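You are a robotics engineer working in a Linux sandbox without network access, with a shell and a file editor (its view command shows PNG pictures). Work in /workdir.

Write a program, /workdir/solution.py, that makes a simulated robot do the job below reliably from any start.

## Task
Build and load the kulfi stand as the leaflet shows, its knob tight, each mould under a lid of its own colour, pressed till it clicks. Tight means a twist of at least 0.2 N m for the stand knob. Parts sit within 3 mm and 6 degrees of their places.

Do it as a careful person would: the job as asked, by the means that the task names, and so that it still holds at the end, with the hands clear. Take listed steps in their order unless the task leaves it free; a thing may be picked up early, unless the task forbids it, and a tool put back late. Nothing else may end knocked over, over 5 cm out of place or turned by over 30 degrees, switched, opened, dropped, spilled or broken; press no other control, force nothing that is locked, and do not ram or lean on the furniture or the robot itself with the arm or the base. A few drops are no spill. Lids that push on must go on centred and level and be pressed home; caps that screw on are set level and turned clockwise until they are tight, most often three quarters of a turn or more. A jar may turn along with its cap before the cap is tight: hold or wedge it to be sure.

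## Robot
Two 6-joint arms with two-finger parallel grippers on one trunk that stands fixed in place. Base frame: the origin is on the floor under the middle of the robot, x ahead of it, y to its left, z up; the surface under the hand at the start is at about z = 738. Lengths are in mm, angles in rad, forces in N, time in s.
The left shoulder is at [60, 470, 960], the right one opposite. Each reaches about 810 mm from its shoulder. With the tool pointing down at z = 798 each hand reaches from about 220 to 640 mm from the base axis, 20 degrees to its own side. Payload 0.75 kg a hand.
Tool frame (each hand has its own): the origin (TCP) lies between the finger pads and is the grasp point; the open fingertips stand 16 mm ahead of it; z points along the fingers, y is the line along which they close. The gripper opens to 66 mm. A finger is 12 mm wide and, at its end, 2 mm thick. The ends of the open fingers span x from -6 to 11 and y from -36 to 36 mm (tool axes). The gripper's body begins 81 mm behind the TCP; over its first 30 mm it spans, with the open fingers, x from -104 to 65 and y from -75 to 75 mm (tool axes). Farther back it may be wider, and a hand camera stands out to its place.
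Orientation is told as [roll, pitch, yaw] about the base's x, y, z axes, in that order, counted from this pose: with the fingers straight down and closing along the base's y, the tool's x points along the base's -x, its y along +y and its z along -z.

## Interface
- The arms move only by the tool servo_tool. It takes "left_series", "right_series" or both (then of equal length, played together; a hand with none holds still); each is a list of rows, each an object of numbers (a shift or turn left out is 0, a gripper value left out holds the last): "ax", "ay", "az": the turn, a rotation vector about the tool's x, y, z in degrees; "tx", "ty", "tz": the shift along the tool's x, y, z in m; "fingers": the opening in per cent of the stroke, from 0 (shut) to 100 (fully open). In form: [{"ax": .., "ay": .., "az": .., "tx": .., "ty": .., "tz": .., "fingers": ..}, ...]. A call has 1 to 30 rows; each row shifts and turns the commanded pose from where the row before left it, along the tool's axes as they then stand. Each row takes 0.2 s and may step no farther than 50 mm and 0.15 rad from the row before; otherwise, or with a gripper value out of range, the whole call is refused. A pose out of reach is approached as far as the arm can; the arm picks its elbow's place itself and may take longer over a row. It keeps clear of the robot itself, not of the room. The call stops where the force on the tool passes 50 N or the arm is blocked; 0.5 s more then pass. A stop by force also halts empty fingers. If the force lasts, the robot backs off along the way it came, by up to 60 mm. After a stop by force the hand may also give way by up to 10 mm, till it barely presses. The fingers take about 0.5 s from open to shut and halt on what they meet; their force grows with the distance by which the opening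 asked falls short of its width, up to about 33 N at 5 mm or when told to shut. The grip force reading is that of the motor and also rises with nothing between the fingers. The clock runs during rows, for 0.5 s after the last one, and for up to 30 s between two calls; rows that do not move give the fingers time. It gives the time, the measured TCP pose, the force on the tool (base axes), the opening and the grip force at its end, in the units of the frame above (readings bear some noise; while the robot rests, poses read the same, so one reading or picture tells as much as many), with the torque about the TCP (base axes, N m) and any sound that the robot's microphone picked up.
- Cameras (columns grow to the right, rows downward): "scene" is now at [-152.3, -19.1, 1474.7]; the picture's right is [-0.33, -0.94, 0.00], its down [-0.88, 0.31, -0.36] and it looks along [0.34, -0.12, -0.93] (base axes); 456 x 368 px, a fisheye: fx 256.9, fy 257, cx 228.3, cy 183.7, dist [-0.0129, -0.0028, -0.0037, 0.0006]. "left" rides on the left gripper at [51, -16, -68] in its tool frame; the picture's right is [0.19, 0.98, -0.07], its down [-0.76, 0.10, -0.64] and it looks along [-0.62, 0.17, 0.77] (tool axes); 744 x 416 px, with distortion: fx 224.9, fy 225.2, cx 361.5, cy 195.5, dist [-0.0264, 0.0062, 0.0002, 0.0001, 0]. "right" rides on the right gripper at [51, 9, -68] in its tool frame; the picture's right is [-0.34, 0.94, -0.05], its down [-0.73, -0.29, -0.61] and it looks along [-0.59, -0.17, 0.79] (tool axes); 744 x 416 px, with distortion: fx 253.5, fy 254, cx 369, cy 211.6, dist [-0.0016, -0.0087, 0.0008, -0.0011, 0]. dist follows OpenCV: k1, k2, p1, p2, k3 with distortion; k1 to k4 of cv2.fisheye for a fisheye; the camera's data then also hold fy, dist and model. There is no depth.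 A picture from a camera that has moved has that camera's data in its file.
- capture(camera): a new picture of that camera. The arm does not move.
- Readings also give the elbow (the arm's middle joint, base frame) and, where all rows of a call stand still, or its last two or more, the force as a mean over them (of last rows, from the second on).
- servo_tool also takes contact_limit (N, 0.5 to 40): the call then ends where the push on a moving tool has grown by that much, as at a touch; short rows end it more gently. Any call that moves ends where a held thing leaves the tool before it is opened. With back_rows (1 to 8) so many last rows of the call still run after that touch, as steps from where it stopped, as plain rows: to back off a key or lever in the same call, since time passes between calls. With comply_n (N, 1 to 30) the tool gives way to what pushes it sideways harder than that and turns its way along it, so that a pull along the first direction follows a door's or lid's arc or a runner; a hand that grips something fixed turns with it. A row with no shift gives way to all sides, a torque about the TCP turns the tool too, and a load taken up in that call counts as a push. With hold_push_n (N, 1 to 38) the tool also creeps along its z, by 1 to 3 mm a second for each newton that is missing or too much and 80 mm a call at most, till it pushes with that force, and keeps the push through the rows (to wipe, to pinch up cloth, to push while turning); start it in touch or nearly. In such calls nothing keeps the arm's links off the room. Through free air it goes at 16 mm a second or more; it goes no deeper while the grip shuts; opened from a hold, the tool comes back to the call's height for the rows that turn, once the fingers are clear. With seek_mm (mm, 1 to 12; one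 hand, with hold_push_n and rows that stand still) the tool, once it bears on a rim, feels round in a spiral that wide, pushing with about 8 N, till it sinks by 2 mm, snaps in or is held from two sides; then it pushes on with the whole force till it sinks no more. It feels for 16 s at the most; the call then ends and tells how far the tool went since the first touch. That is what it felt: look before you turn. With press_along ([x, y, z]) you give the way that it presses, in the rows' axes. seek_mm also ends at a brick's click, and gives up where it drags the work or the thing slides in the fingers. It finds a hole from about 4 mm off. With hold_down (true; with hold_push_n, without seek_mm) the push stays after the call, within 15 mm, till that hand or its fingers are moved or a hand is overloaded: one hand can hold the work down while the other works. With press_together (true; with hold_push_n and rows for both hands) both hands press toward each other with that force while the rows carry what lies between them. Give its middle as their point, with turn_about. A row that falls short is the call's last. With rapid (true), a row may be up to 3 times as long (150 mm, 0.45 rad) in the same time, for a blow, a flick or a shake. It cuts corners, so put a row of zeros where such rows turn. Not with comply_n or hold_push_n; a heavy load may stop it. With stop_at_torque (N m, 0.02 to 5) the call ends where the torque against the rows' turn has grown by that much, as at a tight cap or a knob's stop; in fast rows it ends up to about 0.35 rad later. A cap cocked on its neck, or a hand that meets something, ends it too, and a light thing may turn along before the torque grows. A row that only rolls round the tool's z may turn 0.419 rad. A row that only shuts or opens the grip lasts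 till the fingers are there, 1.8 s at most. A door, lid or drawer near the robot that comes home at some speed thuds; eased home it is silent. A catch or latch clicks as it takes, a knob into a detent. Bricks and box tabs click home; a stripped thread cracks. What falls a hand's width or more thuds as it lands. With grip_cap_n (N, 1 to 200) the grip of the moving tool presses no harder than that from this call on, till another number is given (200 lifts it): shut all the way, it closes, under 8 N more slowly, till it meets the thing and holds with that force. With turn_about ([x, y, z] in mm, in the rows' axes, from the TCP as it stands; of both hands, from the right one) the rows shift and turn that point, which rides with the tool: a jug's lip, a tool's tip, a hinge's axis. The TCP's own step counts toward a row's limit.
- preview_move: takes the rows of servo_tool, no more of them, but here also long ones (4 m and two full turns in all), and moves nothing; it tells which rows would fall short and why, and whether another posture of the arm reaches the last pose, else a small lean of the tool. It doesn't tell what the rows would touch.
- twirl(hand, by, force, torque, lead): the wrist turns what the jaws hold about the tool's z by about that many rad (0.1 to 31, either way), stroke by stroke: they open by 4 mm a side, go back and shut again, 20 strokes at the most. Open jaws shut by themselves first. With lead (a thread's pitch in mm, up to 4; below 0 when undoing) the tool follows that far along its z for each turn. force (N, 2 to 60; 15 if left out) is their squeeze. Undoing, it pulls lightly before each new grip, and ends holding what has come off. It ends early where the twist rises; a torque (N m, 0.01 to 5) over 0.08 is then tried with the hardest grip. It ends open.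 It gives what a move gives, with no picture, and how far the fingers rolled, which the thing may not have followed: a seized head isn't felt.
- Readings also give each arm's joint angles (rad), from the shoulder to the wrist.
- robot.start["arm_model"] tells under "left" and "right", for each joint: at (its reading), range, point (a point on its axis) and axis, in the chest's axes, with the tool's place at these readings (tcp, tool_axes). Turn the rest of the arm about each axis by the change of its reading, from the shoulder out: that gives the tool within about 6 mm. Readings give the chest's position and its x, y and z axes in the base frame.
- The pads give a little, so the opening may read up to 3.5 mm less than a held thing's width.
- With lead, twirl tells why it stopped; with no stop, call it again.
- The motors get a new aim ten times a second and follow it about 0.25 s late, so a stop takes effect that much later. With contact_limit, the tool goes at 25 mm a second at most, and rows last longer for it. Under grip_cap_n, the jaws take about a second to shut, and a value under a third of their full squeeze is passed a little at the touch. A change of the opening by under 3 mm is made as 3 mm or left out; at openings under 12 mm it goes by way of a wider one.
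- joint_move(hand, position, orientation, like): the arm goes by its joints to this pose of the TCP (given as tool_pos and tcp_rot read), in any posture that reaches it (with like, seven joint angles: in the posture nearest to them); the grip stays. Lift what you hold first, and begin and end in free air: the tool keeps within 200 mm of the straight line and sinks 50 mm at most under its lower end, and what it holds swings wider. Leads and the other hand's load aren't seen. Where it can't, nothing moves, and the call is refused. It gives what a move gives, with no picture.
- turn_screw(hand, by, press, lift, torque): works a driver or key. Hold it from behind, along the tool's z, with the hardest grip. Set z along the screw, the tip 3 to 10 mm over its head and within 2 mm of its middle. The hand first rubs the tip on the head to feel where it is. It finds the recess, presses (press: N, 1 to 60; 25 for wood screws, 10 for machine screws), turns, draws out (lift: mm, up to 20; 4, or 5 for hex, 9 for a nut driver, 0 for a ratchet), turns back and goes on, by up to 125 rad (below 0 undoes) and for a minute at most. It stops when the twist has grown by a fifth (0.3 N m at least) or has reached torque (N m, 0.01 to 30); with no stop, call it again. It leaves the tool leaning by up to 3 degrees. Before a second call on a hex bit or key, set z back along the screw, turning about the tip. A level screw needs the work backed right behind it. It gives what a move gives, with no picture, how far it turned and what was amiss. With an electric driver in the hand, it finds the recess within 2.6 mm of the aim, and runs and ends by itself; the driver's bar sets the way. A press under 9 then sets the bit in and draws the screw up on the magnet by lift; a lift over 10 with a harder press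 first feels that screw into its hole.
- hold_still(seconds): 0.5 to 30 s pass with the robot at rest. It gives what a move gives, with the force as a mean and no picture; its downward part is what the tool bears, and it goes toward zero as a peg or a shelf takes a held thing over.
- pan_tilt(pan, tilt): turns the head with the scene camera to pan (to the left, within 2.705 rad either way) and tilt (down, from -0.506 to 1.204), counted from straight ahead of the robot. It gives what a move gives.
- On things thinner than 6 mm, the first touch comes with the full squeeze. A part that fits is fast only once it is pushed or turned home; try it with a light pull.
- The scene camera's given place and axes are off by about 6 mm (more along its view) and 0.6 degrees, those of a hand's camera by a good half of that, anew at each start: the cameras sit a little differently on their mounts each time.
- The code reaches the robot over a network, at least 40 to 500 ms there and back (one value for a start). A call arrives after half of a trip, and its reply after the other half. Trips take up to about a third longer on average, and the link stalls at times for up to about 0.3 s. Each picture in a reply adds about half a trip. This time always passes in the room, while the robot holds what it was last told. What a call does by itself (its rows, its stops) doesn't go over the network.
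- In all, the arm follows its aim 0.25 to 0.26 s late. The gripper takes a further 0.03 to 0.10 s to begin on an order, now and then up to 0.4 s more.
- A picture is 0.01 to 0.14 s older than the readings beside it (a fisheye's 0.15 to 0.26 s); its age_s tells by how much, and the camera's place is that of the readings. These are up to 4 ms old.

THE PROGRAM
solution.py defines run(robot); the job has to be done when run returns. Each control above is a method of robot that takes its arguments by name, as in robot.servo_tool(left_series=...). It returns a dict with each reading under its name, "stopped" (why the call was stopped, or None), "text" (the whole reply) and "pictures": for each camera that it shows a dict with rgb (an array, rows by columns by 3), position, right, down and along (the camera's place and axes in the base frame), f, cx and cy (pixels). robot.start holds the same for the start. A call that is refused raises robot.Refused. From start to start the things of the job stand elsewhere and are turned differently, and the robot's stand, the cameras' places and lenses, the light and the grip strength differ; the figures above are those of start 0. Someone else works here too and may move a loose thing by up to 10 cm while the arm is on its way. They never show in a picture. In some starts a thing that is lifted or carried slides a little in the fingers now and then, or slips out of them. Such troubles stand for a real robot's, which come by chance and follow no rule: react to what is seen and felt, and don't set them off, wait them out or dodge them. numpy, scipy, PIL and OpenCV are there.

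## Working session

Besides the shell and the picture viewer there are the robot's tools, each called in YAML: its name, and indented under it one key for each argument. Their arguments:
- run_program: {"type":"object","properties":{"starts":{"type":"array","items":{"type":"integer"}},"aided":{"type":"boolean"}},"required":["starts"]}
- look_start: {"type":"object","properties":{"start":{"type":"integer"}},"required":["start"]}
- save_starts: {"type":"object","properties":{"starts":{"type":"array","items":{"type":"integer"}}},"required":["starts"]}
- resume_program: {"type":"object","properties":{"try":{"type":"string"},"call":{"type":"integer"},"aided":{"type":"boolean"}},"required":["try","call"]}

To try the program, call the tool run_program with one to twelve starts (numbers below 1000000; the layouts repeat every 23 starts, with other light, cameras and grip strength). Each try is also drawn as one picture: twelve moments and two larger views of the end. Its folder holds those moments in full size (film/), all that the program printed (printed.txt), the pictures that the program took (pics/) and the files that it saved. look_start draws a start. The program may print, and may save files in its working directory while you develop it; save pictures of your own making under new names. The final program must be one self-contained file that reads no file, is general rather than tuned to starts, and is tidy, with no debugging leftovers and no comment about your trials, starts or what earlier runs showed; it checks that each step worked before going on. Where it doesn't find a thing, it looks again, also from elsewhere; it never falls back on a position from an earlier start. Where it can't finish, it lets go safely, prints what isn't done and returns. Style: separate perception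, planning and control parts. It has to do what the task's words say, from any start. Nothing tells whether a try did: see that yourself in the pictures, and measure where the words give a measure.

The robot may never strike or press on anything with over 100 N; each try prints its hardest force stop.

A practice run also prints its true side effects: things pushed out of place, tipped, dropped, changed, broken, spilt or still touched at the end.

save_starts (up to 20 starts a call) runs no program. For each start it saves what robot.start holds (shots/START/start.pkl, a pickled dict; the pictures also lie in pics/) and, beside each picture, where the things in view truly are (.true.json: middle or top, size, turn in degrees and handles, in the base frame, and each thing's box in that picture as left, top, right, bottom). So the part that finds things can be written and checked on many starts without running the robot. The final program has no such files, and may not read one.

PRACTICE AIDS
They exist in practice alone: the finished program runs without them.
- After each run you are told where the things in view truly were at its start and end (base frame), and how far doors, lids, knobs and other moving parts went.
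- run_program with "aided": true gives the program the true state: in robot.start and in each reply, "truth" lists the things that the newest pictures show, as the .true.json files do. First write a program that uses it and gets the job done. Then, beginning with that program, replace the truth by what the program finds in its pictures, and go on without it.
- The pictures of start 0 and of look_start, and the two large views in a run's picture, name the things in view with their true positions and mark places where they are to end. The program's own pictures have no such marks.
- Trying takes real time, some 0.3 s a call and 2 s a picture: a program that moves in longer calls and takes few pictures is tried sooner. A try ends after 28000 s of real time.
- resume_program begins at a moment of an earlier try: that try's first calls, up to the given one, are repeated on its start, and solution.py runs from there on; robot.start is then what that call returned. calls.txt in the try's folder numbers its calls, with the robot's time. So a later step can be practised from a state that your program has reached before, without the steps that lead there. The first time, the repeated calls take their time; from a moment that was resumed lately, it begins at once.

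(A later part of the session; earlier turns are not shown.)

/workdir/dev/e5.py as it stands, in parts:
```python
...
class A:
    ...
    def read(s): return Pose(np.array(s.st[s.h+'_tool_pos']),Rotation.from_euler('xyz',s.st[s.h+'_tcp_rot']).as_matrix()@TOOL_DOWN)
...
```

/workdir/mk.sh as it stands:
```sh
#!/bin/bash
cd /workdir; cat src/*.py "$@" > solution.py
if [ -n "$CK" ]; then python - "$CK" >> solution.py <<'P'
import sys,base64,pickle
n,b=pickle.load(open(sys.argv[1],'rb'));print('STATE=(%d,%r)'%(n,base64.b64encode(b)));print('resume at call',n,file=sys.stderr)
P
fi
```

```bash
cd /workdir && cat src/j*
```

```text
# ----------------------------------------------------------------------------------------------
# The job
# ----------------------------------------------------------------------------------------------

SKEWS = (0, 0, 15, -15, 30, -30, 8, -8, 22, -22)    # one for each try at a step, so that the tries differ


class Job:
    def __init__(self, robot):
        self.bench = Bench(robot)
        self.leeway = 14.0      # of the stand's place

    def perform(self):
        self.bench.survey()
        for seat in self.seats():
            self.persist(seat)

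    def seats(self):
        """The leaflet's steps in their order. Each one is worked out when those before it are done."""
        bench = self.bench
        for kind in (TUBE, DISC, KNOB):
            yield Seat(bench.part(kind), bench.part(BASE))
        bench.locate(bench.stand)
        for colour, hole in zip(bench.order, loading_holes(bench.part(DISC), bench.left.model)):
            yield Seat(self.handiest(MOULD, colour), bench.part(DISC), hole)
        for mould in [part for part in bench.stand.parts if part.kind is MOULD]:
            yield Seat(self.handiest(LID, mould.colour), mould)

    def handiest(self, kind, colour):
        loose = [part for part in self.bench.others(self.bench.stand) if part.kind is kind and part.colour == colour]
        return min(loose, key=lambda part: length(part.pose.p - self.bench.left.model.shoulder))

    def persist(self, seat):
        """Tries a step till it has worked, looking at things anew after each failure."""
        for failures, self.bench.skew in enumerate(SKEWS):
            try:
                if failures:
                    self.recover(seat, regrasp=seat.loose or failures % 2 == 0)
                self.bring_stand()
                self.install(seat)
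                self.bench.stand.parts.append(seat.part)
                return
            except Trouble as trouble:
                print(f"Fitting the {seat.part}: {trouble}.")
        raise Trouble(f"the {seat.part} could not be fitted")

    def recover(self, seat, regrasp):
        """Notes where a lost part may have come down, or sets a held one down for a new grip."""
        bench, part = self.bench, seat.part
        arm = bench.holder(part)
        if arm and not arm.grips(part):
            below = level(arm.load_pose().p) + bench.table * UP
            part.pose = seat.rest() if length(level(below - seat.rest().p)) < 30 else upright(below)
            release(arm)
        elif arm and (regrasp or part.has_fallen):
            self.set_down(arm)
        bench.locate(bench.stand)

    def better_place(self):
        bench = self.bench
        return stand_place(bench.left.model, bench.right.model, bench.stand, bench.others(bench.stand), self.leeway)

    def bring_stand(self):
        """Slides the stand, which is too heavy to lift, to where both hands work on it well."""
        bench, stand = self.bench, self.bench.stand
        views = self.better_place() and bench.locate(stand)
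        while place := self.better_place():
            arm, way = bench.free_arms(stand.pose.p)[0], place.p - stand.pose.p
            handle = [part for part in stand.parts if not part.colour][-1]
            grasp = plan_grasp(arm.model, bench.room(handle, 0), handle, [handle.pose.moved(way)], pull=unit(way))
            self.pick(arm, handle, grasp, views)
            with suppress(Trouble):
                drag(arm, place)
            stand.pose = stand.pose.moved(level(arm.pose().at(PAD) - stand.pose.p))
            release(arm)
            views = bench.locate(stand)
            if length(place.p - stand.pose.p) > 0.8 * length(way):
                self.leeway += 8
                raise Trouble("the stand did not come along")

    def install(self, seat):
        bench, part = self.bench, seat.part
        arm = bench.holder(part)
        if arm is None:
            views = bench.locate(part)
            if seat.is_taken() and not seat.loose:
                return
            arm = self.fetch(seat, views)
        snaps = arm.snaps
        try:
            if not seat.is_taken():
                self.insert(arm, seat)
        except Trouble:
            if arm.snaps == snaps:
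                raise
        try:
            if seat.loose and part.kind is KNOB:
                screw(arm)
            elif seat.loose:
                press(arm, snaps)
            seat.loose = False
        finally:
            release(arm)
        if part.kind is not KNOB:
            self.check(arm, seat)

    def fetch(self, seat, views):
        """Grips a part so that it can go on its seat, if need be after moving or turning it. Returns the arm."""
        part = seat.part
        for _ in range(5):
            if part.kind is LID and part.pose.R[2, 2] > 0 and is_upturned(views, part):
                part.pose = Pose(part.at(10.2), part.pose.R @ about(0, np.pi))
            if arm := self.pick_for(part, [part.kind.grip], [seat.rest()], seat.fitting.steepest, views):
                return arm
            self.shift(part, views)
            views = self.bench.locate(part)
        raise Trouble("no grip suits its seat")

    def shift(self, part, views):
        """Takes a part in any way, and puts it down where and how it is handier."""
        grips, targets = [part.kind.grip], self.bench.spare_places(part)
        if part.has_fallen:
            lying = lying_poses(part, targets)
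            grips, targets = FALLEN[part.kind.name].grips, lying if part.kind is MOULD else targets + lying
        arm = self.pick_for(part, grips, targets, 150, views)
        if arm is None:
            raise Trouble(f"the {part} cannot be reached")
        self.set_down(arm, targets)

    def pick_for(self, part, grips, targets, steepest, views):
        """Grips a part so that it can be brought to one of the targets. Returns the arm, if there is a way."""
        bench = self.bench
        for arm, part.grip in itertools.product(bench.free_arms(part.pose.p), grips):
            if grasp := plan_grasp(arm.model, bench.room(part, 0), part, targets, steepest, roll=4 * bench.skew * DEG):
                self.pick(arm, part, grasp, views)
                return arm
        return None

    def pick(self, arm, part, grasp, views):
        """Grips a part after a last look from close by, which counts where the earlier views disagree."""
        if grasp is None:
            raise Trouble(f"the {part} cannot be reached")
        thing = self.bench.stand if part in self.bench.stand.parts else part
        planned = part.at(part.grip[1])
        self.bench.go(arm, grasp.moved(50 * (UP - level(grasp.R[:, 2]))))
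        last = [arm.look()]
        if not self.bench.find(last, thing, thing.pose.p, 8):
            raise Trouble(f"the {thing} is no longer where it was")
        close = thing.pose
        self.bench.find(views + last, thing, close.p, 4)
        if length(level(thing.pose.p - close.p)) > 3:
            thing.pose = close
        take(arm, part, grasp.moved(part.at(part.grip[1]) - planned))

    def carry(self, arm, places, roll=0.0):
        """The load's pose at the first of the places that the arm reaches, turned to where it holds it best."""
        for place in places:
            pose = best_spin(arm.model, self.bench.room(floor=0), arm.load, place, arm.hold, roll=roll)
            if pose:
                return pose
        raise Trouble(f"the {arm.load} cannot be brought to its place")

    def set_down(self, arm, targets=()):
        """Puts the load down at one of the targets, or else at a spare place."""
        places = self.bench.spare_places(arm.load)
        place = self.carry(arm, [*targets, *places, *lying_poses(arm.load, places)])
        self.bench.go(arm, place.moved(30 * UP) @ arm.hold)
        arm.hold = find_hold(arm.look(), arm.load, arm.hold) or arm.hold
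        arm.move(place.moved(-5 * UP) @ arm.hold, 5)
        arm.load.pose = place
        release(arm)

    def aim(self, arm, seat):
        """Carries the load to above its seat and looks at both; where the seat does not show, the other
        hand looks for it. Returns the load's pose in the seat's mouth."""
        bench, part, stand, aside = self.bench, arm.load, self.bench.stand, seat.fitting.aside
        sought, located = seat.carrier if seat.carrier.kind is MOULD else stand, False
        for _ in range(4):
            mouth = Pose(seat.mouth().p, self.carry(arm, [seat.rest()], seat.fitting.roll).R)
            above = mouth.moved(22 * UP) @ arm.hold
            bench.go(arm, peek_pose(arm.model, bench.room(), part, arm.hold, above, aside, sought) if aside else above)
            view = arm.look()
            arm.hold = find_hold(view, part, arm.hold) or arm.hold
            part.pose = arm.load_pose()
            shown = any(bench.find([view], stand, stand.pose.p, radius, free_height=False) for radius in (25, 130))
            if sought is not stand:
                shown = bench.find([view], sought, sought.pose.p, 4, free_height=False)
            if not (shown or located):
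                located = bench.locate(stand)
            elif length(seat.mouth().p - mouth.p) < 8:
                mouth = Pose(seat.mouth().p, mouth.R)
                if aside:
                    bench.go(arm, mouth.moved(22 * UP) @ arm.hold)
                return mouth
        raise Trouble("its seat does not stay in place")

    def insert(self, arm, seat):
        part = seat.part
        if part.kind is LID and not seat.loose:
            return straighten(arm, seat.rest().p)
        mouth = self.aim(arm, seat)
        if part.kind is MOULD:
            hover(arm, mouth, 1.0, above=4)
        else:
            mouth = enter(arm, mouth, seat.fitting.catch)
        lower(arm, mouth.moved(seat.rest().p - seat.mouth().p))

    def check(self, arm, seat):
        """Looks whether the part that the hand has just let go of sits on its seat."""
        views = [arm.look()]
        self.bench.find(views, self.bench.stand, self.bench.stand.pose.p, 20, free_height=False)
        if not (self.bench.find(views, seat.part, seat.rest().p, 4, tilt=0.01) and seat.is_taken()):
            raise Trouble("it does not show on its seat")

    def withdraw(self):
        """Sets down whatever is still held and takes the hands clear."""
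        for arm in self.bench.arms:
            with suppress(Trouble):
                if arm.load:
                    self.set_down(arm)
                self.bench.park(arm)


def run(robot):
    job = Job(robot)
    try:
        job.perform()
        print("The stand is built and loaded.")
    except Trouble as trouble:
        undone = ", ".join(map(str, job.bench.others(job.bench.stand))) or "all parts"
        print(f"Stopped because {trouble}. Not fitted: {undone}.")
    job.withdraw()
```

```bash
cd /workdir && cat src/b* src/c*
```

```text
# ----------------------------------------------------------------------------------------------
# Perception: pictures, outlines of round parts and how to fit them
# ----------------------------------------------------------------------------------------------

COLOURS = ("yellow", "pink", "green")

# Mixes of red, green and blue that are high inside an outline and low outside of it. With "hue" after
# its name, a mix is taken relative to the brightness, so that it holds in the shade too.
CHANNELS = {
    "yellow": (0.45, 0.45, -0.9),
    "pink": (0.9, -1.35, 0.45),
    "green": (-1.1, 1.4, -0.3),
    "yellow fill": (0.2, 0.4, 1.0),
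    "pink fill": (0.1, 0.8, 0.3),
    "green fill": (0.6, 0.3, 0.1),
    "light": (0.33, 0.34, 0.33),
    "dark": (-0.33, -0.34, -0.33),
}


def sample(image, pixels, outside=0.0):
    """Values of an image at pixels of any shape, interpolated."""
    flat = pixels.reshape(-1, 2).astype(np.float32)
    count = len(flat)
    grid = np.pad(flat, ((0, -count % 256), (0, 0))).reshape(-1, 256, 2)
    values = cv2.remap(image, grid, None, cv2.INTER_LINEAR, borderValue=(outside,) * 4)
    return values.reshape((-1,) + image.shape[2:])[:count].reshape(pixels.shape[:-1] + image.shape[2:])


class View:
    """A picture with its lens, its pose and the mask of pixels that nothing known hides."""

    def __init__(self, picture):
        self.rgb = picture["rgb"].astype(np.float32)
        left, _, right = np.linalg.svd(np.column_stack([picture[k] for k in ("right", "down", "along")]))
        self.pose = Pose(np.array(picture["position"], float), left @ right)
        self.focal = np.array([picture["f"], picture.get("fy", picture["f"])])
        self.centre = np.array([picture["cx"], picture["cy"]]) - 0.5
        self.distortion = np.array(picture.get("dist", np.zeros(5)), float)
        self.fisheye = picture.get("model") == "fisheye"
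        self.clear = np.pad(np.ones(np.subtract(self.rgb.shape[:2], 6), np.float32), 3)
        self.model = self.state = None      # what carries the camera, and how that stood
        self.masks = {}

    def project(self, points):
        return self.pixels(self.pose.local(points))

    def pixels(self, local):
        """Pixels of points that are given in the camera's own frame."""
        x, y, z = np.moveaxis(local, -1, 0)
        if self.fisheye:
            radius = np.hypot(x, y) + 1e-9
            angle = np.arctan2(radius, z)
            gain = angle * np.polyval([*self.distortion[::-1], 1], angle**2) / radius
            return local[..., :2] * gain[..., None] * self.focal + self.centre
        x, y = x / np.maximum(z, 0.1), y / np.maximum(z, 0.1)
        k1, k2, p1, p2, k3 = self.distortion
        square = np.minimum(x * x + y * y, 1.3 * np.sum((self.centre / self.focal) ** 2))
        bound = square / (x * x + y * y + 1e-12)
        gain = 1 + square * (k1 + square * (k2 + square * k3)) + 2 * bound * (p1 * y + p2 * x)
        return np.stack([x * gain + p2 * square, y * gain + p1 * square], -1) * self.focal + self.centre

    def rays(self, pixels):
        lens = np.array([[self.focal[0], 0, self.centre[0]], [0, self.focal[1], self.centre[1]], [0, 0, 1]])
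        undistort = cv2.fisheye.undistortPoints if self.fisheye else cv2.undistortPoints
        flat = undistort(np.array(pixels, float).reshape(-1, 1, 2), lens, self.distortion).reshape(-1, 2)
        return unit(np.column_stack([flat, np.ones(len(flat))]) @ self.pose.R.T)

    def on_plane(self, pixels, height):
        rays = self.rays(pixels)
        return self.pose.p + rays * ((height - self.pose.p[2]) / np.minimum(rays[:, 2], -1e-3))[:, None]

    def pixel_size(self, point):
        return length(point - self.pose.p) / self.focal[0]

    def visible(self, pixels):
        return sample(self.clear, pixels) > 0.99

    def hull(self, points, grow=0):
        """Mask of the convex body with these corners, grown by some pixels."""
        outline = cv2.convexHull(np.clip(self.project(points), -5000, 5000).round().astype(np.int32))
        mask = cv2.fillConvexPoly(np.zeros(self.clear.shape, np.uint8), outline, 1)
        if grow:
            cv2.polylines(mask, [outline], True, 1, 2 * grow)
        return mask > 0

    @lru_cache(maxsize=36)
    def gradient(self, channel, blur):
        if channel in self.masks:
            image = self.masks[channel].astype(np.float32) * 20
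        elif channel == "any":
            image = cv2.transform(self.rgb, np.float32([[0.33, 0.34, 0.33], [1.2, -1.2, 0], [0.5, 0.5, -1.0]]))
        else:
            image = cv2.transform(self.rgb, np.float32([CHANNELS[channel.removesuffix(" hue")]]))
        if channel.endswith(" hue"):
            image *= 130 / (cv2.transform(self.rgb, np.float32([CHANNELS["light"]])) + 30)
        image = cv2.GaussianBlur(image, (0, 0), blur)
        return [np.atleast_3d(cv2.Sobel(image, cv2.CV_32F, 1 - k, k, scale=1 / 8)) for k in (0, 1)]

    def edge_strength(self, pixels, normals, channels, blur):
        """Fall per pixel along each point's outward normal; pixels is [point, trial, 2]."""
        strength = np.zeros(pixels.shape[:2], np.float32)
        for channel in set(channels):
            chosen = channels == channel
            slopes = self.gradient(channel, blur)
            fall = -sum(sample(slopes[k], pixels[chosen]) * normals[chosen, k, None, None] for k in (0, 1))
            strength[chosen] = length(fall) if channel == "any" else fall[..., 0]
        return strength


class Ring(namedtuple("Ring", "radius z channel side slope middle count", defaults=(0, 0.0, (0.0, 0.0), 32))):
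    """A circle round a part's axis. Seen from above, side 1 keeps its near arc and -1 its far arc."""

    def trace(self, eye):
        outward = heading((np.arange(self.count) + 0.5) * 2 * np.pi / self.count)
        points = outward * self.radius + [*self.middle, self.z]
        facing = np.sum((outward - self.slope * UP) * (eye - points), axis=1)
        keep = facing * self.side * (eye[2] - self.z) >= 0
        return points[keep], np.cross(UP, outward[keep]), outward[keep]


class Flank(namedtuple("Flank", "low_radius low high_radius high channel count", defaults=(5,))):
    """The two straight sides that a cone or cylinder shows to the eye."""

    def trace(self, eye):
        slope = (self.high_radius - self.low_radius) / (self.high - self.low)
        ratio = (self.low_radius + slope * (eye[2] - self.low)) / max(length(eye[:2]), 1e-6)
        count = self.count if abs(ratio) < 0.9 else 0
        sides = bearing(eye) + np.arccos(np.clip(ratio, -1, 1)) * np.repeat([-1, 1], count)
        rise = np.tile((np.arange(count) + 0.5) / self.count * (self.high - self.low), 2)[:, None]
        outward = heading(sides)
        return outward * (self.low_radius + slope * rise) + UP * (self.low + rise), UP + slope * outward, outward


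class Line(namedtuple("Line", "start end outward channel count", defaults=(8,))):
    """A straight edge."""

    def trace(self, eye):
        along = np.subtract(self.end, self.start)
        points = self.start + along * ((np.arange(self.count) + 0.5) / self.count)[:, None]
        return points, np.tile(unit(along), (self.count, 1)), np.tile(self.outward, (self.count, 1))


Outline = namedtuple("Outline", "points normals channels exposed")
Match = namedtuple("Match", "score pose")
Fit = namedtuple("Fit", "pose support seen")
SIZE_DOUBT = 0.004


def outline(view, shape, pose, scale, cover=()):
    """A shape's edge points in its own frame, their outward normals in the picture, and which of
    them are not hidden by the parts in cover."""
    traces = [edge.trace(pose.local(view.pose.p) / scale) for edge in shape]
    points, along, outward = (np.concatenate(column) for column in zip(*traces))
    points = points * scale
    pixels = view.project(pose.at(points))
    normals = unit(view.project(pose.at(points + 0.1 * along)) - pixels)[:, ::-1] * [1, -1]
    normals *= np.sign(np.sum(normals * (view.project(pose.at(points + 0.1 * outward)) - pixels), 1))[:, None]
    exposed = np.ones(len(points), bool)
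    for part in cover:
        exposed &= ~part.hides(pose.at(points), view.pose.p)
    return Outline(points, normals, np.repeat([edge.channel for edge in shape], [len(t[0]) for t in traces]), exposed)


def match_scores(view, shape, pose, scale, shifts, blur=1.4, hidden=0.3, cover=()):
    """How well the outline lies on edges (up to 1) for each shift of the pose."""
    model = outline(view, shape, pose, scale, cover)
    pixels = view.project(pose.at(model.points)[:, None] + shifts)
    strength = np.tanh(view.edge_strength(pixels, model.normals, model.channels, blur) * blur / 7)
    return np.where(view.visible(pixels) & model.exposed[:, None], strength, hidden).mean(axis=0)


def level_grid(radius, step):
    ticks = step * np.arange(-int(radius / step), int(radius / step) + 1)
    grid = np.stack(np.meshgrid(ticks, ticks, 0.0), -1).reshape(-1, 3)
    return grid[length(grid) <= radius]


def search(views, shape, axes, scale, places, count=1, **matching):
    """The places, among the given ones, where a shape matches some pictures best."""
    scores = np.zeros(len(places))
    for view in views:
        cells = np.round(level(places - places.mean(axis=0)) / (0.2 * length(places.mean(axis=0) - view.pose.p)))
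        cells = cells @ [1, 1000, 0]
        for inside in cells == np.unique(cells)[:, None]:
            middle = places[inside].mean(axis=0)
            scores[inside] += match_scores(view, shape, Pose(middle, axes), scale, places[inside] - middle, **matching)
    found = []
    for _ in range(count):
        best = scores.argmax()
        found.append(Match(scores[best] / len(views), Pose(places[best], axes)))
        scores[length(places - places[best]) < 30] = -1
    return found


def best_first(matches):
    return sorted(matches, key=lambda match: -match.score)


def nearest_edges(view, model, pixels, reach, floor):
    """For each outline point, the offset along its normal to the best edge, and whether it has one."""
    offsets = np.arange(-reach - 0.5, reach + 0.6, 0.5)
    trials = pixels[:, None] + model.normals[:, None] * offsets[:, None]
    strength = view.edge_strength(trials, model.normals, model.channels, 0.7) * view.visible(trials)
    before, middle, after = strength[:, :-2], strength[:, 1:-1], strength[:, 2:]
    peaks = (middle > before) & (middle >= after) & (middle > floor) & (before * after != 0)
    best = np.argmax(peaks * middle / (1 + (offsets[1:-1] / reach) ** 2), axis=1)
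    before, middle, after, found = (a[np.arange(len(best)), best] for a in (before, middle, after, peaks))
    between = 0.25 * (after - before) / np.maximum(2 * middle - before - after, 1e-6)
    return np.where(found, offsets[best + 1] + between, 0.0), found & model.exposed


def edge_slopes(view, points, normals, centre):
    """How far edge points move along their normals as their body shifts, turns or grows about a centre."""
    moved = view.project(points[:, None] + 0.01 * np.eye(3)) - view.project(points)[:, None]
    by_shift = np.einsum("nkc,nc->nk", moved, normals) / 0.01
    arms = points - centre
    return np.column_stack([by_shift, np.cross(arms, by_shift), np.sum(arms * by_shift, axis=1)])


def fit(views, shape, pose, scale, shift=(30, 30, 30), tilt=0.0, spin=0.0, pivot=0.0, floor=1.5,
        reaches=(4, 3, 2, 2), cover=(), slack=0.9):
    """Moves a shape onto the edges in some pictures.

    shift, tilt and spin say how far it may be off; it turns about its axis' point at height pivot.
    support is the share of the visible outline that lies within slack pixels of edges, seen the share
    that is visible.
    """
    prior = np.diag(1 / np.square(np.maximum([*shift, tilt, tilt, spin, SIZE_DOUBT], 1e-6)))
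    total = np.zeros(7)
    for reach in reaches:
        centre = pose.at(pivot * scale * UP)
        rows = []
        for view in views:
            model = outline(view, shape, pose, scale * (1 + total[6]), cover)
            points = pose.at(model.points - total[6] * pivot * scale * UP)
            pixels = view.project(points)
            rows.append((edge_slopes(view, points, model.normals, centre), view.visible(pixels) & model.exposed,
                         *nearest_edges(view, model, pixels, reach, floor)))
        slopes, visible, offsets, found = (np.concatenate(column) for column in zip(*rows))
        errors = np.zeros(len(offsets))
        for spread in (reach, reach / 2, reach / 4, reach / 4):
            weighted = slopes.T * (found / (1 + (errors / spread) ** 2) / 0.5**2)
            step = np.linalg.solve(weighted @ slopes + prior, weighted @ offsets - prior @ total)
            errors = offsets - slopes @ step
        total += step
        rotation = turn(step[3:6])
        pose = Pose(centre + step[:3] + rotation @ (pose.p - centre), rotation @ pose.R)
    return Fit(pose, np.sum(found & visible & (abs(errors) < slack)) / max(visible.sum(), 1), visible.mean())


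# ----------------------------------------------------------------------------------------------
# Perception: the parts
# ----------------------------------------------------------------------------------------------

TABLE_TINT = (1.0, 0.97, 0.92)

# Hue in degrees, how far it spreads, the least saturation, and the share of white in a mould's filling.
HUES = {"yellow": (44, 14, 0.32, 0.55), "pink": (338, 22, 0.14, 0.87), "green": (102, 32, 0.16, 0.62)}

HOLE_RING = 58.6
HOLE_PLACES = HOLE_RING * heading(np.arange(6) * np.pi / 3)


def cone(low_radius, low, high_radius, high, channel, count=32):
    """The silhouette of a cone or cylinder."""
    slope = (high_radius - low_radius) / (high - low)
    return [Ring(high_radius, high, channel, -1, slope, count=count),
            Ring(low_radius, low, channel, 1, slope, count=count),
            Flank(low_radius, low, high_radius, high, channel, 1 + int(count * (high - low) / high_radius / 9))]


# profile: (radius, height) from the foot up; body: the cone that shows from afar; focus: height of
# the edges that place it best; grip: (radius, height) where the pads take it; wobble: how far it may
# lean as it stands; size_doubt: how far its edges may belie its size; edges: what shows from near by,
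# with "own" for the part's colour.
Kind = namedtuple("Kind", "name profile body focus grip wobble size_doubt edges")
BASE = Kind("base", [(81, 0), (81, 9), (3.7, 9), (3.7, 79.3)], (81, 0, 81, 7), 9, (3.7, 58), 0.001, 0.005,
            [Ring(81, 8.8, "any", -1, count=96)])
TUBE = Kind("tube", [(10.3, 0), (10.3, 42.4)], (10.3, 0, 10.3, 42), 42, (10.3, 28), 0.005, 0.02,
            cone(10.3, 0, 10.3, 42.2, "any", 24) + [Ring(10.3, 42.2, "light", 1, count=24), Ring(4, 42.4, "dark", count=24)])
DISC = Kind("disc", [(81, 0), (81, 3.5), (11.3, 3.5), (11.3, 17)], None, 3.5, (11.3, 9), 0.002, 0.001,
            [Ring(81, 3.5, "light", count=64)]
            + [Ring(15.7, 3.5, "dark", middle=place[:2], count=20) for place in HOLE_PLACES])
KNOB = Kind("knob", [(8.3, 0), (8.3, 8), (13, 12.5), (13, 24.6)], (12, 6, 13, 24.5), 18, (12.8, 17.5), 0.005, 0.02,
            [Ring(12.6, 23.4, "dark", -1)] + cone(13, 12.1, 13.1, 22.2, "dark")[1:])
MOULD = Kind("mould", [(8.8, 0), (12.5, 30), (16, 60), (20, 91.7)], (12.5, 30, 19.5, 92), 91, (18.5, 80), 0.01, 0.02,
             [Ring(18.4, 91.3, "own fill", 1), Ring(20, 91.2, "own", -1, 0.12), Flank(13.4, 35, 20.3, 91, "own", 8)])
LID = Kind("lid", [(22.7, 0), (22.7, 11), (6.3, 11), (6.3, 20.3)], (22.7, 0, 22.7, 11), 5, (6.3, 15), 0.2, 0.02,
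           cone(22.2, 0, 22.5, 10.2, "own hue"))
CUP = MOULD._replace(name="cup", profile=[(17, 0), (17, 30)])      # in which a mould waits

# A part that has fallen over. tilts: the degrees at which it may lie, the likeliest first;
# grips: where it can be taken; edges: its silhouette.
Fallen = namedtuple("Fallen", "tilts grips edges")
FALLEN = {
    "tube": Fallen([90], [TUBE.grip], cone(10.3, 0, 10.3, 42.2, "any", 24)),
    "disc": Fallen([12], [DISC.grip], DISC.edges),
    "knob": Fallen([85], [KNOB.grip], cone(13, 12.1, 13, 23.4, "dark") + cone(8.3, 0, 8.3, 8, "dark", 24)[1:]),
    "mould": Fallen([83, 100, 117, 66, 49, 134], [(15.4, 55), MOULD.grip, (13, 35)], cone(8.8, 0, 20.2, 91.2, "own hue")),
    "lid": Fallen([30, 58], [(22.5, 5.5)], LID.edges),
}


class Part:
    """One part of the kit and where it is believed to be; its origin is the middle of its foot."""

    def __init__(self, kind, colour=None, scale=1.06, pose=upright(np.zeros(3))):
        self.kind, self.colour, self.scale, self.pose = kind, colour, scale, pose
        self.grip = kind.grip

    def __str__(self):
        return f"{self.colour or ''} {self.kind.name}".strip()

    @property
    def has_fallen(self):
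        return self.pose.R[2, 2] < 0.8

    @property
    def edges(self):
        return [edge._replace(channel=edge.channel.replace("own", self.colour or ""))
                for edge in (FALLEN[self.kind.name] if self.has_fallen else self.kind).edges]

    @property
    def wobble(self):
        return 0.2 if self.has_fallen else self.kind.wobble

    @property
    def slack(self):
        """Pixels by which its edges may miss their places; the knob is fluted."""
        return 1.3 if self.kind is KNOB else 0.9

    @property
    def height(self):
        return self.kind.profile[-1][1] * self.scale

    @property
    def radius(self):
        return max(self.kind.profile)[0] * self.scale

    def at(self, height):
        """The point on the part's axis at a height of its profile."""
        return self.pose.at(height * self.scale * UP)

    def surface(self):
        """Points on the part's surface, in its own frame."""
        around = heading(np.arange(24) * np.pi / 12)
        return self.scale * np.concatenate([around * radius + UP * z for radius, z in self.kind.profile])

    def resting(self, place, axes):
        """The pose in which the part, turned to some axes, rests on a place."""
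        return Pose(place - level(axes[:, 2]) * self.height / 2 - (self.surface() @ axes[2]).min() * UP, axes)

    def hides(self, points, eye):
        """Which of the points the part hides from an eye."""
        rays, size = unit(eye - points), np.hypot(self.radius, self.height / 2)
        distances = np.sum((self.pose.at(self.height / 2 * UP) - points) * rays, axis=1)[:, None] + np.arange(-size, size, 2.5)
        along = self.pose.local(points[:, None] + rays[:, None] * np.maximum(distances, 4)[..., None]) / self.scale
        radii, heights = np.transpose(self.kind.profile)
        return (length(along[..., :2]) < np.interp(along[..., 2], heights, radii + 1.5, 0, 0)).any(axis=1)


class Stand:
    """The base with all that is mounted on it, seen and moved as one."""

    kind, wobble = DISC, DISC.wobble

    def __init__(self, base):
        self.parts, self.scale, self.radius = [base], base.scale, base.radius

    def __str__(self):
        return "stand"

    @property
    def pose(self):
        return self.parts[0].pose

    @pose.setter
    def pose(self, pose):
        before, after = (upright(end.p, bearing(end.R[:, 0])) for end in (self.pose, pose))
        for part in self.parts:
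            part.pose = after @ before.inverse() @ part.pose

    @property
    def slack(self):
        return min(0.8 + 0.1 * len(self.parts), 2.0)

    @property
    def edges(self):
        """The rings of its parts, less those that a later part covers."""
        rings = []
        for part in self.parts:
            place = self.pose.inverse() @ part.pose
            place = Pose(place.p / self.scale, place.R)
            rings = [ring for ring in rings if length(place.p[:2] - ring.middle) + ring.radius > part.radius / self.scale + 4]
            for ring in (edge for edge in part.edges if isinstance(edge, Ring)):
                *middle, z = place.at([*ring.middle, ring.z])
                rings.append(ring._replace(middle=middle, z=z))
        return rings


def table_places(height, step):
    """A grid over the part of the table on which things may stand."""
    return np.stack(np.meshgrid(np.arange(240, 730, step), np.arange(-470, 590, step), height), -1).reshape(-1, 3)


def ramp(value, low, high):
    return np.clip((value - low) / (high - low), 0, 1)


def paints(balanced):
    """For each colour, how much each pixel of a white-balanced image looks like it."""
    hue, saturation, _ = np.moveaxis(cv2.cvtColor(balanced, cv2.COLOR_RGB2HSV), -1, 0)
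    return {colour: ramp(abs(wrap(hue - middle, 360)), spread + 10, spread) * ramp(saturation / least, 0.7, 1.3)
            for colour, (middle, spread, least, _) in HUES.items()}


def bright_shade(shades):
    """The typical colour of the brighter half of some pixels."""
    shades = shades[shades.sum(axis=-1) > 0]
    return np.median(shades[shades.sum(axis=1) >= np.median(shades.sum(axis=1))], axis=0)


def paint_masks(view, table):
    """Adds to a view of the whole table, as channels, which pixels may belong to which part."""
    relative = view.rgb / bright_shade(sample(view.rgb, view.project(table_places(table, 10.0))))
    balanced = relative * np.float32(TABLE_TINT)
    for colour, paint in paints(balanced).items():
        view.masks[colour + " paint"] = paint
        view.masks[colour + " pale"] = paint * ramp(balanced.min(axis=2) / HUES[colour][3], 0.65, 1.0)
    _, saturation, value = np.moveaxis(cv2.cvtColor(balanced, cv2.COLOR_RGB2HSV), -1, 0)
    view.masks["tube"] = 2 * value
    view.masks["base"] = ramp(length(relative - 1), 0.1, 0.45)
    view.masks["knob"] = ramp(value, 0.52, 0.36) * ramp(saturation, 0.5, 0.3)


def spot(view, part, table, count=1):
    """The likeliest places of a part in a view of the whole table."""
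    places = table_places(table + 5, 4.0)
    if part.kind is DISC:
        return best_first(match for yaw in np.arange(5) * 12 * DEG
                          for match in search([view], part.edges, about(2, yaw), part.scale, places, blur=0.9))[:1]
    shape = cone(*part.kind.body, part.colour + " paint" if part.colour else part.kind.name, 24)
    if part.kind is MOULD:
        shape.append(Ring(18, 91, part.colour + " pale", count=40))
    return search([view], shape, np.eye(3), part.scale, places, count, blur=1.2, hidden=0.1)


def blank_out(view, part, grow=1):
    view.clear[view.hull(part.pose.at(part.surface()), grow)] = 0


def spot_kit(view, table):
    """All parts, roughly placed. Each one that is found is blanked out before the next is sought."""
    paint_masks(view, table)
    disc = Part(DISC)
    pose = spot(view, disc, table)[0].pose
    scale = max(np.arange(0.92, 1.2, 0.02), key=lambda scale: search(
        [view], disc.edges, pose.R, scale, pose.p + level_grid(8, 2), blur=0.9)[0].score)
    parts = []
    for kind in (DISC, MOULD, LID, BASE, KNOB, TUBE):
        for colour in COLOURS if kind in (MOULD, LID) else [None]:
            for match in spot(view, Part(kind, colour, scale), table, 2 if colour else 1):
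                parts.append(Part(kind, colour, scale, match.pose))
                blank_out(view, parts[-1])
    return parts
```

```bash
cd /workdir && cat dev/dbg.py dev/sub.py dev/t37.py dev/last.py dev/resync.py; ./mk.sh; python -c "import ast;ast.parse(open('solution.py').read())"; df -h . | tail -1
```

```text
import pickle,time,traceback,sys
np.set_printoptions(suppress=True,linewidth=220,precision=2)
OUT=open('out.txt','w');VIEWS=[];TRUTH=[None];T0=time.time()
def log(*a): print(*a,file=OUT,flush=True)
cn=dict(yell='yellow',mang='yellow',pink='pink',rose='pink',gree='green',pist='green')
def dots(im,view,shape,pose,u,col,k=1,r=10,cover=()):
    o=outline(view,shape,pose,u,cover);px=view.project(pose.at(o.points))
    for p in px[o.exposed&view.visible(px)]: cv2.circle(im,tuple((((p+.5)*k-.5)*16).clip(-1e5,1e5).astype(int).tolist()),r,col,-1,cv2.LINE_AA,4)
class Spy:
    def __init__(s,r): s.r=r;s.start=r.start;s.Refused=r.Refused;s.n=0;s.pic=None
    def __getattr__(s,k):
        def f(**a):
            x=getattr(s.r,k)(**a);s.n+=1;SPY[0]=s
            if x.get('truth'): TRUTH[0]=x['truth']
            s.t=x.get('time',getattr(s,'t',0))
            if k=='capture': s.pic=x['pictures'][a['camera']]
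            extra=[l for l in x['text'].split('\n') if l and not l.startswith(('time','left_','right_','chest','head','left j','right j')) and 'stops so far' not in l]
            if extra and k!='capture': log('   #%d %s: %s'%(s.n,k,' / '.join(extra)[:400]))
            return x
        return f
SPY=[None]
_look=Arm.look
def look(s):
    v=_look(s);v.n=SPY[0].n;v.rec=dict(n=v.n,hand=s.name,pic=dict(SPY[0].pic,rgb=cv2.imencode('.png',SPY[0].pic['rgb'])[1]),gap=s.gap(),fits=[],truth=TRUTH[0]);VIEWS.append(v.rec);return v
Arm.look=look
_fit=fit
def fit(views,shape,pose,scale,*a,**k):
    f=_fit(views,shape,pose,scale,*a,**k)
    if hasattr(views[-1],'rec'):
        fr=sys._getframe(1)
        while fr.f_code.co_name[0]=='<': fr=fr.f_back
        p=fr.f_locals.get('thing') or fr.f_locals.get('part');n=(p.kind.name,p.colour) if isinstance(p,Part) else None
        log('  fit',fr.f_code.co_name,p,[v.n for v in views if hasattr(v,'n')],'sup %.2f seen %.2f'%(f.support,f.seen),'p',f.pose.p.round(1),'d',(f.pose.p-pose.p).round(1),'ax',(f.pose.R[:2,2]/DEG).round(1))
        for v in views:
            if hasattr(v,'rec'): v.rec['fits']+=[((q.kind.name,q.colour),scale,tuple(f.pose@p.pose.inverse()@q.pose),f.support) for q in p.parts] if isinstance(p,Stand) else [(n,scale,tuple(f.pose),f.support)]
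    return f
_settle=Arm.settle
def settle(s,goal,point,*a,**k):
    n=SPY[0].n;r=_settle(s,goal,point,*a,**k);log('  settle #%d tries'%SPY[0].n,SPY[0].n-n,s.pose().at(point)-goal.at(point),'trim',(s.trim*1e3).round(0));return r
Arm.settle=settle
def dump(job):
    pickle.dump((VIEWS,{a.name:{k:(tuple(v) if isinstance(v,Pose) else v) for k,v in a.model.__dict__.items()} for a in job.bench.arms}),open('views.pkl','wb'))
def truth_of(part):
    c=[t for t in TRUTH[0] if t['name'].endswith(part.kind.name) and cn.get(t['name'][:4])==part.colour]
    return min(c,key=lambda t:length(np.array(t['centre'])-part.pose.p)) if c else None
import io,base64
STATE=None
class Pk(pickle.Pickler):
    def persistent_id(s,o):
        if isinstance(o,Spy): return 'robot'
        if isinstance(o,Kind): return o.name.upper()
        if isinstance(o,type) and globals().get(o.__name__) is o and o.__module__==__name__: return o.__name__
class Un(pickle.Unpickler):
    def persistent_load(s,k): return SPY[0] if k=='robot' else globals()[k]
def checkpoint(job,name,**extra):
    for a in job.bench.arms: a.reading={k:v for k,v in a.reading.items() if k not in('pictures','truth')}
    b=io.BytesIO();Pk(b).dump((job,extra));pickle.dump((SPY[0].n,b.getvalue()),open('ck_%s.pkl'%name,'wb'));log('CK',name,SPY[0].n,'t=%.0f'%(time.time()-T0))
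def begin(robot):
    SPY[0]=Spy(robot)
    if STATE is None: return Job(SPY[0]),{}
    SPY[0].n=STATE[0];return Un(io.BytesIO(base64.b64decode(STATE[1]))).load()
def brief(arm):
    return '#%d %s'%(SPY[0].n,(arm.load_pose().p if arm.load else arm.pose().p).round(1))+' gap %.1f M %.2f Fz %.0f'%(arm.gap(),arm.torque(),arm.reading[arm.name+'_contact_force'][2])
def traced(name):
    f=globals()[name]
    def g(arm,*a,**k):
        n=SPY[0].n
        try: return f(arm,*a,**k)
        finally: log(' ',name,arm.name[0],'%d calls'%(SPY[0].n-n),brief(arm),*['to %s'%x.p.round(1) for x in a if isinstance(x,Pose) and name!='take'],*(['lean %.0f'%(np.arccos(-arm.pose().R[2,2])/DEG),'T',tshort(a[0])] if name=='take' else []))
    globals()[name]=g
def tshort(part):
    t=TRUTH[0] and truth_of(part);return t and (t['centre'],t['tilt'],t['foot_top_z'][0])
for _n in 'take drag enter lower screw tighten regrip press straighten'.split(): traced(_n)
_sink=Arm.sink
def sink(s,d):
    _sink(s,d)
    if d>0: log('   peck',brief(s))
Arm.sink=sink
_print=print
def print(*a,**k):
    if 'file' in k: _print(*a,**k)
    else: log('!!!! #%d'%SPY[0].n,*a);_print('#%d'%SPY[0].n,str(a[0])[:110])
_persist=Job.persist
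def persist(s,seat):
    k=len(s.bench.stand.parts);checkpoint(s,str(k));log('=====',k,seat.part,'t=%.0f'%SPY[0].t);_persist(s,seat);log('  done',tshort(seat.part),tshort(s.bench.part(BASE)))
    if k>=LAST: raise Trouble('enough')
Job.persist=persist
LAST=99
def seats(s):
    b=s.bench;M=b.stand.parts
    while len(M)<16:
        k=len(M)-1
        if k<3: yield Seat(b.part((TUBE,DISC,KNOB)[k]),M[0]);continue
        if not hasattr(s,'holes'): b.locate(b.stand);s.holes=loading_holes(b.part(DISC),b.left.model)
        yield Seat(s.handiest(MOULD,b.order[k-3]),b.part(DISC),s.holes[k-3]) if k<9 else Seat(s.handiest(LID,M[k-5].colour),M[k-5])
Job.seats=seats
def run(robot):
    job,X=begin(robot);SPY[0].t=0
    try:
        if STATE is None: job.bench.survey();log(job.bench.order,'scale %.3f'%job.bench.stand.scale)
        for seat in job.seats(): job.persist(seat)
        print('ALL DONE')
    except Trouble as e: print('STOP %s'%e)
    except Exception: log(traceback.format_exc());print('CRASH')
    try: job.withdraw()
    except Exception: log(traceback.format_exc())
    log('END t=%.0f real %.0f'%(SPY[0].t,time.time()-T0));dump(job)
def sub(f,a,b):
    import glob;f=glob.glob('/workdir/src/%s*'%f)[0] if len(f)==1 else f
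    s=open(f).read();assert s.count(a)==1,(f,a,s.count(a));open(f,'w').write(s.replace(a,b,1))
def cut(f,a,b,new):
    import glob;f=glob.glob('/workdir/src/%s*'%f)[0] if len(f)==1 else f
    s=open(f).read();i=s.index(a);j=s.index(b,i+1) if b else len(s);open(f,'w').write(s[:i]+new+s[j:])
import glob,re,numpy as np,sys
rows=[]
vec=lambda s:np.array([float(x) for x in s.replace(',',' ').split()])
for f in sorted(sum((glob.glob('/workdir/runs/%s_*/out.txt'%a) for a in sys.argv[1:]),[])):
    r=None
    for l in open(f):
        if m:=re.search(r'take l .* lean (\d+)',l): lean=int(m[1])
        if m:=re.search(r'recognise \w+ mould \[\d+\] .* p \[(.*?)\]',l): mo=vec(m[1])
        if m:=re.match(r'  lower l .*?\[(.*?)\]',l): lo=vec(m[1])
        if m:=re.match(r'  press l (\d+) calls #(\d+) \[(.*?)\].*Fz (-?\d+)',l):
            p=vec(m[3]);u=p[:2]-[60,470];R=np.linalg.norm(u);u/=R;t=np.array([-u[1],u[0]])
            r=[f.split('/')[3][1:].replace('_start',':'),m[2],'n',int(m[1]),'F',m[4],'lean',lean,'R%.0f'%R,'lower-mould %.1f %.1f'%((lo-mo)[:2]@u,(lo-mo)[:2]@t),'press-mould %.1f %.1f'%((p-mo)[:2]@u,(p-mo)[:2]@t)];rows.append((np.linalg.norm((p-mo)[:2]),r))
        if r and (m:=re.search(r'recognise \w+ lid \[\d+\] .* p \[(.*?)\]',l)): q=vec(m[1])-mo;r.append('seen %.1f %.1f'%(q[:2]@u,q[:2]@t))
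        if r and l.startswith('  done'):
            m=re.search(r'\], (\d+),',l);r.append('tilt %s'%(m and m[1]));r=None
rows.sort(key=lambda x:-x[0]);print(len(rows),np.percentile([x[0] for x in rows],[25,50,75,90]).round(1),np.bincount([x[1][3] for x in rows]))
for d,r in rows[:22]: print('%.1f'%d,*r)
LAST=9
_begin=begin
def begin(robot):
    job,X=_begin(robot)
    for a in job.bench.arms: a.reading=robot.start;a.aim=a.goal=a.angles();a.trim=np.zeros(6);a.anchor();a.grip(OPEN)
    job.bench.away=set(job.bench.arms)
    for p in job.bench.parts: p.__dict__.pop('edges',None)
    return job,X
/dev/vda        252G  7.6G   74G  10% /
```

```bash
cd /workdir; python dev/t37.py "03[0-9]" "04*"; grep -n "=====" runs/045_start169/out.txt; 
```

```text
149 [1.8 2.9 3.8 5. ] [ 0 16  2 15 13 11 12  8 21 32 15  3  1]
11.1 30:103 674 n 10 F 27 lean 2 R492 lower-mould 0.5 2.3 press-mould -11.1 0.9 tilt 19
10.3 45:169 793 n 9 F 25 lean 12 R566 lower-mould 0.5 1.1 press-mould -10.2 -0.5 seen -4.8 0.6 tilt 8
9.1 41:161 554 n 8 F 18 lean 9 R565 lower-mould 1.2 1.4 press-mould -8.8 2.3 seen -6.6 2.1 seen -6.4 2.4 seen 0.2 0.8 tilt None
8.6 41:162 521 n 9 F 27 lean 9 R565 lower-mould -0.8 2.4 press-mould -8.6 -0.9 seen 1.0 1.5 tilt None
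8.3 36:121 545 n 9 F 22 lean 10 R576 lower-mould -2.2 1.7 press-mould -7.8 2.8 seen -1.6 1.3 tilt 1
7.4 34:116 913 n 12 F 2 lean 3 R543 lower-mould -2.7 1.5 press-mould -7.4 0.2 seen -2.6 -0.6 seen -3.6 -0.6 seen -3.1 -2.3 seen -3.2 -0.5 seen -3.4 -1.1
7.4 45:172 910 n 9 F 24 lean 13 R573 lower-mould 0.8 1.5 press-mould -7.3 1.3 seen -0.8 -0.2 tilt 0
6.7 40:141 553 n 8 F 18 lean 9 R571 lower-mould -1.0 0.4 press-mould -6.7 -0.7 seen -1.4 0.2 tilt None
6.3 41:161 743 n 11 F 37 lean 1 R470 lower-mould -1.3 1.0 press-mould -6.3 0.2 seen -1.0 0.8 tilt None
6.0 30:105 618 n 6 F 16 lean 1 R526 lower-mould -2.4 1.7 press-mould -5.7 2.0 tilt 0
5.8 36:119 513 n 8 F 22 lean 2 R556 lower-mould -2.3 -1.6 press-mould -3.8 -4.5 seen -1.3 -2.2 tilt 0
5.5 45:170 728 n 9 F 21 lean 4 R554 lower-mould -0.5 0.3 press-mould -5.0 -2.3 seen 0.4 -1.6 tilt 0
5.1 40:141 744 n 10 F 27 lean 3 R502 lower-mould -2.0 2.1 press-mould -5.1 0.6 seen -2.1 0.4 tilt None
5.1 41:143 613 n 9 F 27 lean 4 R552 lower-mould -1.2 2.1 press-mould -5.0 0.7 seen 1.2 0.5 tilt None
5.0 36:121 738 n 10 F 26 lean 2 R504 lower-mould -0.8 1.2 press-mould -4.2 2.8 seen -0.4 1.4 tilt 0
5.0 41:143 567 n 9 F 26 lean 4 R557 lower-mould -1.5 2.4 press-mould -4.9 0.4 seen -1.7 -0.1 tilt None
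4.9 45:170 653 n 8 F 24 lean 8 R569 lower-mould 0.4 2.5 press-mould -4.7 1.2 seen 1.5 0.6 tilt 1
4.8 36:119 560 n 8 F 17 lean 4 R568 lower-mould -1.3 0.3 press-mould -4.7 -1.0 seen 0.6 -0.3 tilt 0
4.8 40:157 532 n 7 F 22 lean 10 R580 lower-mould -0.6 2.3 press-mould -4.3 2.2 seen -0.7 1.2 tilt None
4.8 45:174 707 n 5 F 7 lean 3 R559 lower-mould -0.7 2.0 press-mould -4.3 2.0 seen 0.3 1.7 tilt 0
4.7 45:174 745 n 4 F 9 lean 10 R566 lower-mould -1.1 2.2 press-mould -4.4 1.7 seen 0.3 1.5 tilt 0
4.7 40:156 500 n 3 F 3 lean 5 R556 lower-mould -0.7 3.5 press-mould -2.3 4.1 seen -0.8 4.1 tilt None
3:===== 1 tube t=108
34:===== 2 disc t=272
54:===== 3 knob t=357
150:===== 4 green mould t=969
166:===== 5 pink mould t=1038
195:===== 6 yellow mould t=1168
211:===== 7 green mould t=1230
246:===== 8 pink mould t=1362
262:===== 9 yellow mould t=1436
290:===== 10 green lid t=1556
325:===== 11 pink lid t=1701
348:===== 12 yellow lid t=1782
```

```bash
cd /workdir && awk '/===== 11/,/===== 12/' runs/045_start169/out.txt | cut -c1-200; sed -n 60,168p src/a_geometry.py
```

```text
===== 11 pink lid t=1701
  fit recognise pink lid [760, 763] sup 0.99 seen 1.00 p [469.6 308.8 747. ] d [ 0.2  0.2 -0.2] ax [-1.6  0.8]
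  fit recognise pink lid [760, 763] sup 0.99 seen 1.00 p [523.7 277.4 747.8] d [-0.6  1.3  0.6] ax [-0.4 -0.4]
  fit recognise pink lid [760, 763] sup 0.15 seen 0.76 p [514.1 430.6 738.8] d [ 9.7  9.5 -8.4] ax [-10.9   6.3]
  fit recognise pink lid [766] sup 1.00 seen 1.00 p [469.1 309.6 748. ] d [-0.5  0.9  1.1] ax [-1.4  1.1]
  fit recognise pink lid [760, 763, 766] sup 1.00 seen 1.00 p [469.5 308.9 746.9] d [ 0.5 -0.1 -1.2] ax [-1.3  0.9]
  settle #770 tries 3 [ 0.09 -0.09 -0.09] trim [ 2.  1.  5.  0. -1.  0.]
  take l 6 calls #772 [469.5 308.9 746.9] gap 12.6 M 0.06 Fz 7 lean 12 T ([468.0, 305.0, 757.0], 0, 746.0)
  fit find_hold pink lid [776] sup 1.00 seen 0.67 p [322.1 -78.4 866.2] d [ 0.8 -0.3 -0.7] ax [-0.2  0.1]
  fit recognise stand [776] sup 0.81 seen 0.35 p [318.9  22.4 736. ] d [0.8 0.4 0. ] ax [-0.1 -0. ]
  fit recognise pink mould [776] sup 0.94 seen 0.96 p [348.9 -28.9 745.9] d [-0.6  0.2 -0. ] ax [-0.1 -0.1]
  settle #779 tries 1 [ 0.41 -0.29  3.59] trim [0. 0. 0. 0. 0. 0.]
   peck #780 [353.8 -26.4 842.6] gap 12.6 M 0.01 Fz 4
  settle #782 tries 1 [ 0.4  -0.52  4.81] trim [0. 0. 0. 0. 0. 0.]
   peck #783 [349.1 -27.4 837.4] gap 12.6 M 0.00 Fz 6
  enter l 5 calls #783 [349.1 -27.4 837.4] gap 12.6 M 0.00 Fz 6 to [348.7 -29.1 842.2]
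  lower l 1 calls #784 [350.1 -28.8 837. ] gap 12.6 M 0.04 Fz 0 to [349.1 -27.4 836.7]
   #793 servo_tool: heard: snap
  press l 9 calls #793 [343.3 -20.3 833.7] gap 12.6 M 0.02 Fz 25
  fit recognise stand [798] sup 0.87 seen 0.38 p [318.6  22.9 736. ] d [-0.3  0.5  0. ] ax [0.  0.1]
  fit recognise pink lid [798] sup 0.83 seen 1.00 p [347.  -24.5 835.8] d [-0.1  0.8 -0.5] ax [-0.   0.1]
  done ([344.0, -26.0, 849.0], 8, 833.0) ([316.0, 19.0, 780.0], 0, 739.0)
CK 12 798 t=1402
===== 12 yellow lid t=1782


def unit(vector):
    return vector / np.maximum(length(vector), 1e-9)[..., None]


def level(vector):
    return np.asarray(vector) * [1.0, 1.0, 0.0]


def swing(start, end):
    """The shortest rotation that takes one direction into another."""
    normal = np.cross(start, end)
    return turn(unit(normal) * np.arctan2(length(normal), np.dot(start, end)))


class Pose(namedtuple("Pose", "p R")):
    """A place and the axes that go with it."""

    def __matmul__(self, other):
        return Pose(self.at(other.p), self.R @ other.R)

    def at(self, local):
        return self.p + np.asarray(local, float) @ self.R.T

    def local(self, point):
        return (np.asarray(point, float) - self.p) @ self.R

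    def inverse(self):
        return Pose(-self.p @ self.R, self.R.T)

    def moved(self, shift):
        return Pose(self.p + shift, self.R)


def upright(point, yaw=0.0):
    return Pose(np.array(point, float), about(2, yaw))


def tool_axes(yaw, lean=0.0):
    """Fingers down with a level closing line, leaning so that their tips point toward yaw."""
    return about(2, yaw) @ about(1, -lean) @ TOOL_DOWN


class Kinematics:
    """A six-joint arm with a spherical wrist, measured off the robot's own arm model."""

    MOVING = [0, 1, 3, 4, 5, 6]
    ELBOW_BEND = 0.44       # the least at which the readings can be trusted
    WRIST_BEND = 0.33       # the least that keeps the forearm from spinning

    def __init__(self, model, chest):
        points = np.array(model["point"]) + chest
        mirror = np.sign(model["axis"][0][2])
        self.signs = np.array([mirror, 1, 1, mirror, 1, mirror])
        self.limits = np.array(model["range"])[self.MOVING]
        self.shoulder = points[1]
        angles = self.joints(model["at"])
        self.upper = (points[3] - points[1]) @ about(2, angles[0]) @ about(1, angles[1]) * [1, 0, 1]
        self.fore = length(points[5] - points[3])
        self.hand = length(np.array(model["tcp"]) + chest - points[5])

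    def joints(self, reading):
        return np.array(reading)[self.MOVING] * self.signs

    def chain(self, q):
        """Tool pose, joint axes and points on them, for one set of angles or a stack of them."""
        waist = about(2, q[..., 0])
        upper = waist @ about(1, q[..., 1])
        fore = upper @ about(1, q[..., 2])
        rolled = fore @ about(2, q[..., 3])
        tool = rolled @ about(1, q[..., 4]) @ about(2, q[..., 5])
        elbow = self.shoulder + upper @ self.upper
        wrist = elbow + fore[..., 2] * self.fore
        shoulder = np.broadcast_to(self.shoulder, elbow.shape)
        axes = [waist[..., 2], waist[..., 1], waist[..., 1], fore[..., 2], rolled[..., 1], tool[..., 2]]
        points = [shoulder, shoulder, elbow, wrist, wrist, wrist]
        return Pose(wrist + tool[..., 2] * self.hand, tool), np.stack(axes, -2), np.stack(points, -2)

    def forward(self, q):
        return self.chain(q)[0]

    def jacobian(self, q, point):
        """Shift of a point on the tool (three rows) and the tool's turn (three rows) by joint."""
        _, axes, points = self.chain(q)
        return np.concatenate([np.cross(axes, point[..., None, :] - points), axes], -1).swapaxes(-1, -2)

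    def inverse(self, pose, bend=0.3):
        """Elbow-up joint angles for a tool pose; out of reach, those of the arm stretched up to a bend."""
        wrist = pose.p - pose.R[:, 2] * self.hand - self.shoulder
        upper = length(self.upper)
        span = min(length(wrist), (upper + self.fore) * np.cos(bend / 2))
        slope = np.arctan2(length(wrist[:2]), wrist[2])
        rise = np.arccos(np.clip((upper**2 + span**2 - self.fore**2) / (2 * upper * span), -1, 1))
        fall = np.arccos(np.clip((self.fore**2 + span**2 - upper**2) / (2 * self.fore * span), -1, 1))
        waist = bearing(wrist)
        shoulder = slope - rise - np.arctan2(self.upper[0], self.upper[2])
        rest = (about(2, waist) @ about(1, slope + fall)).T @ pose.R
        return np.array([waist, shoulder, slope + fall - shoulder, np.arctan2(rest[1, 2], rest[0, 2]),
                         np.arccos(np.clip(rest[2, 2], -1, 1)), np.arctan2(rest[2, 1], -rest[2, 0])])

    def margin(self, q):
        """The least angle that any joint has to spare; negative for the stretched arm."""
        low, high = (self.limits + [0.04, -0.04]).T
        low[2] = np.arctan2(self.upper[0], self.upper[2]) + self.ELBOW_BEND
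        low[3], high[3], low[4] = -2.2, 2.2, self.WRIST_BEND
        return min((q - low).min(), (high - q).min())
```

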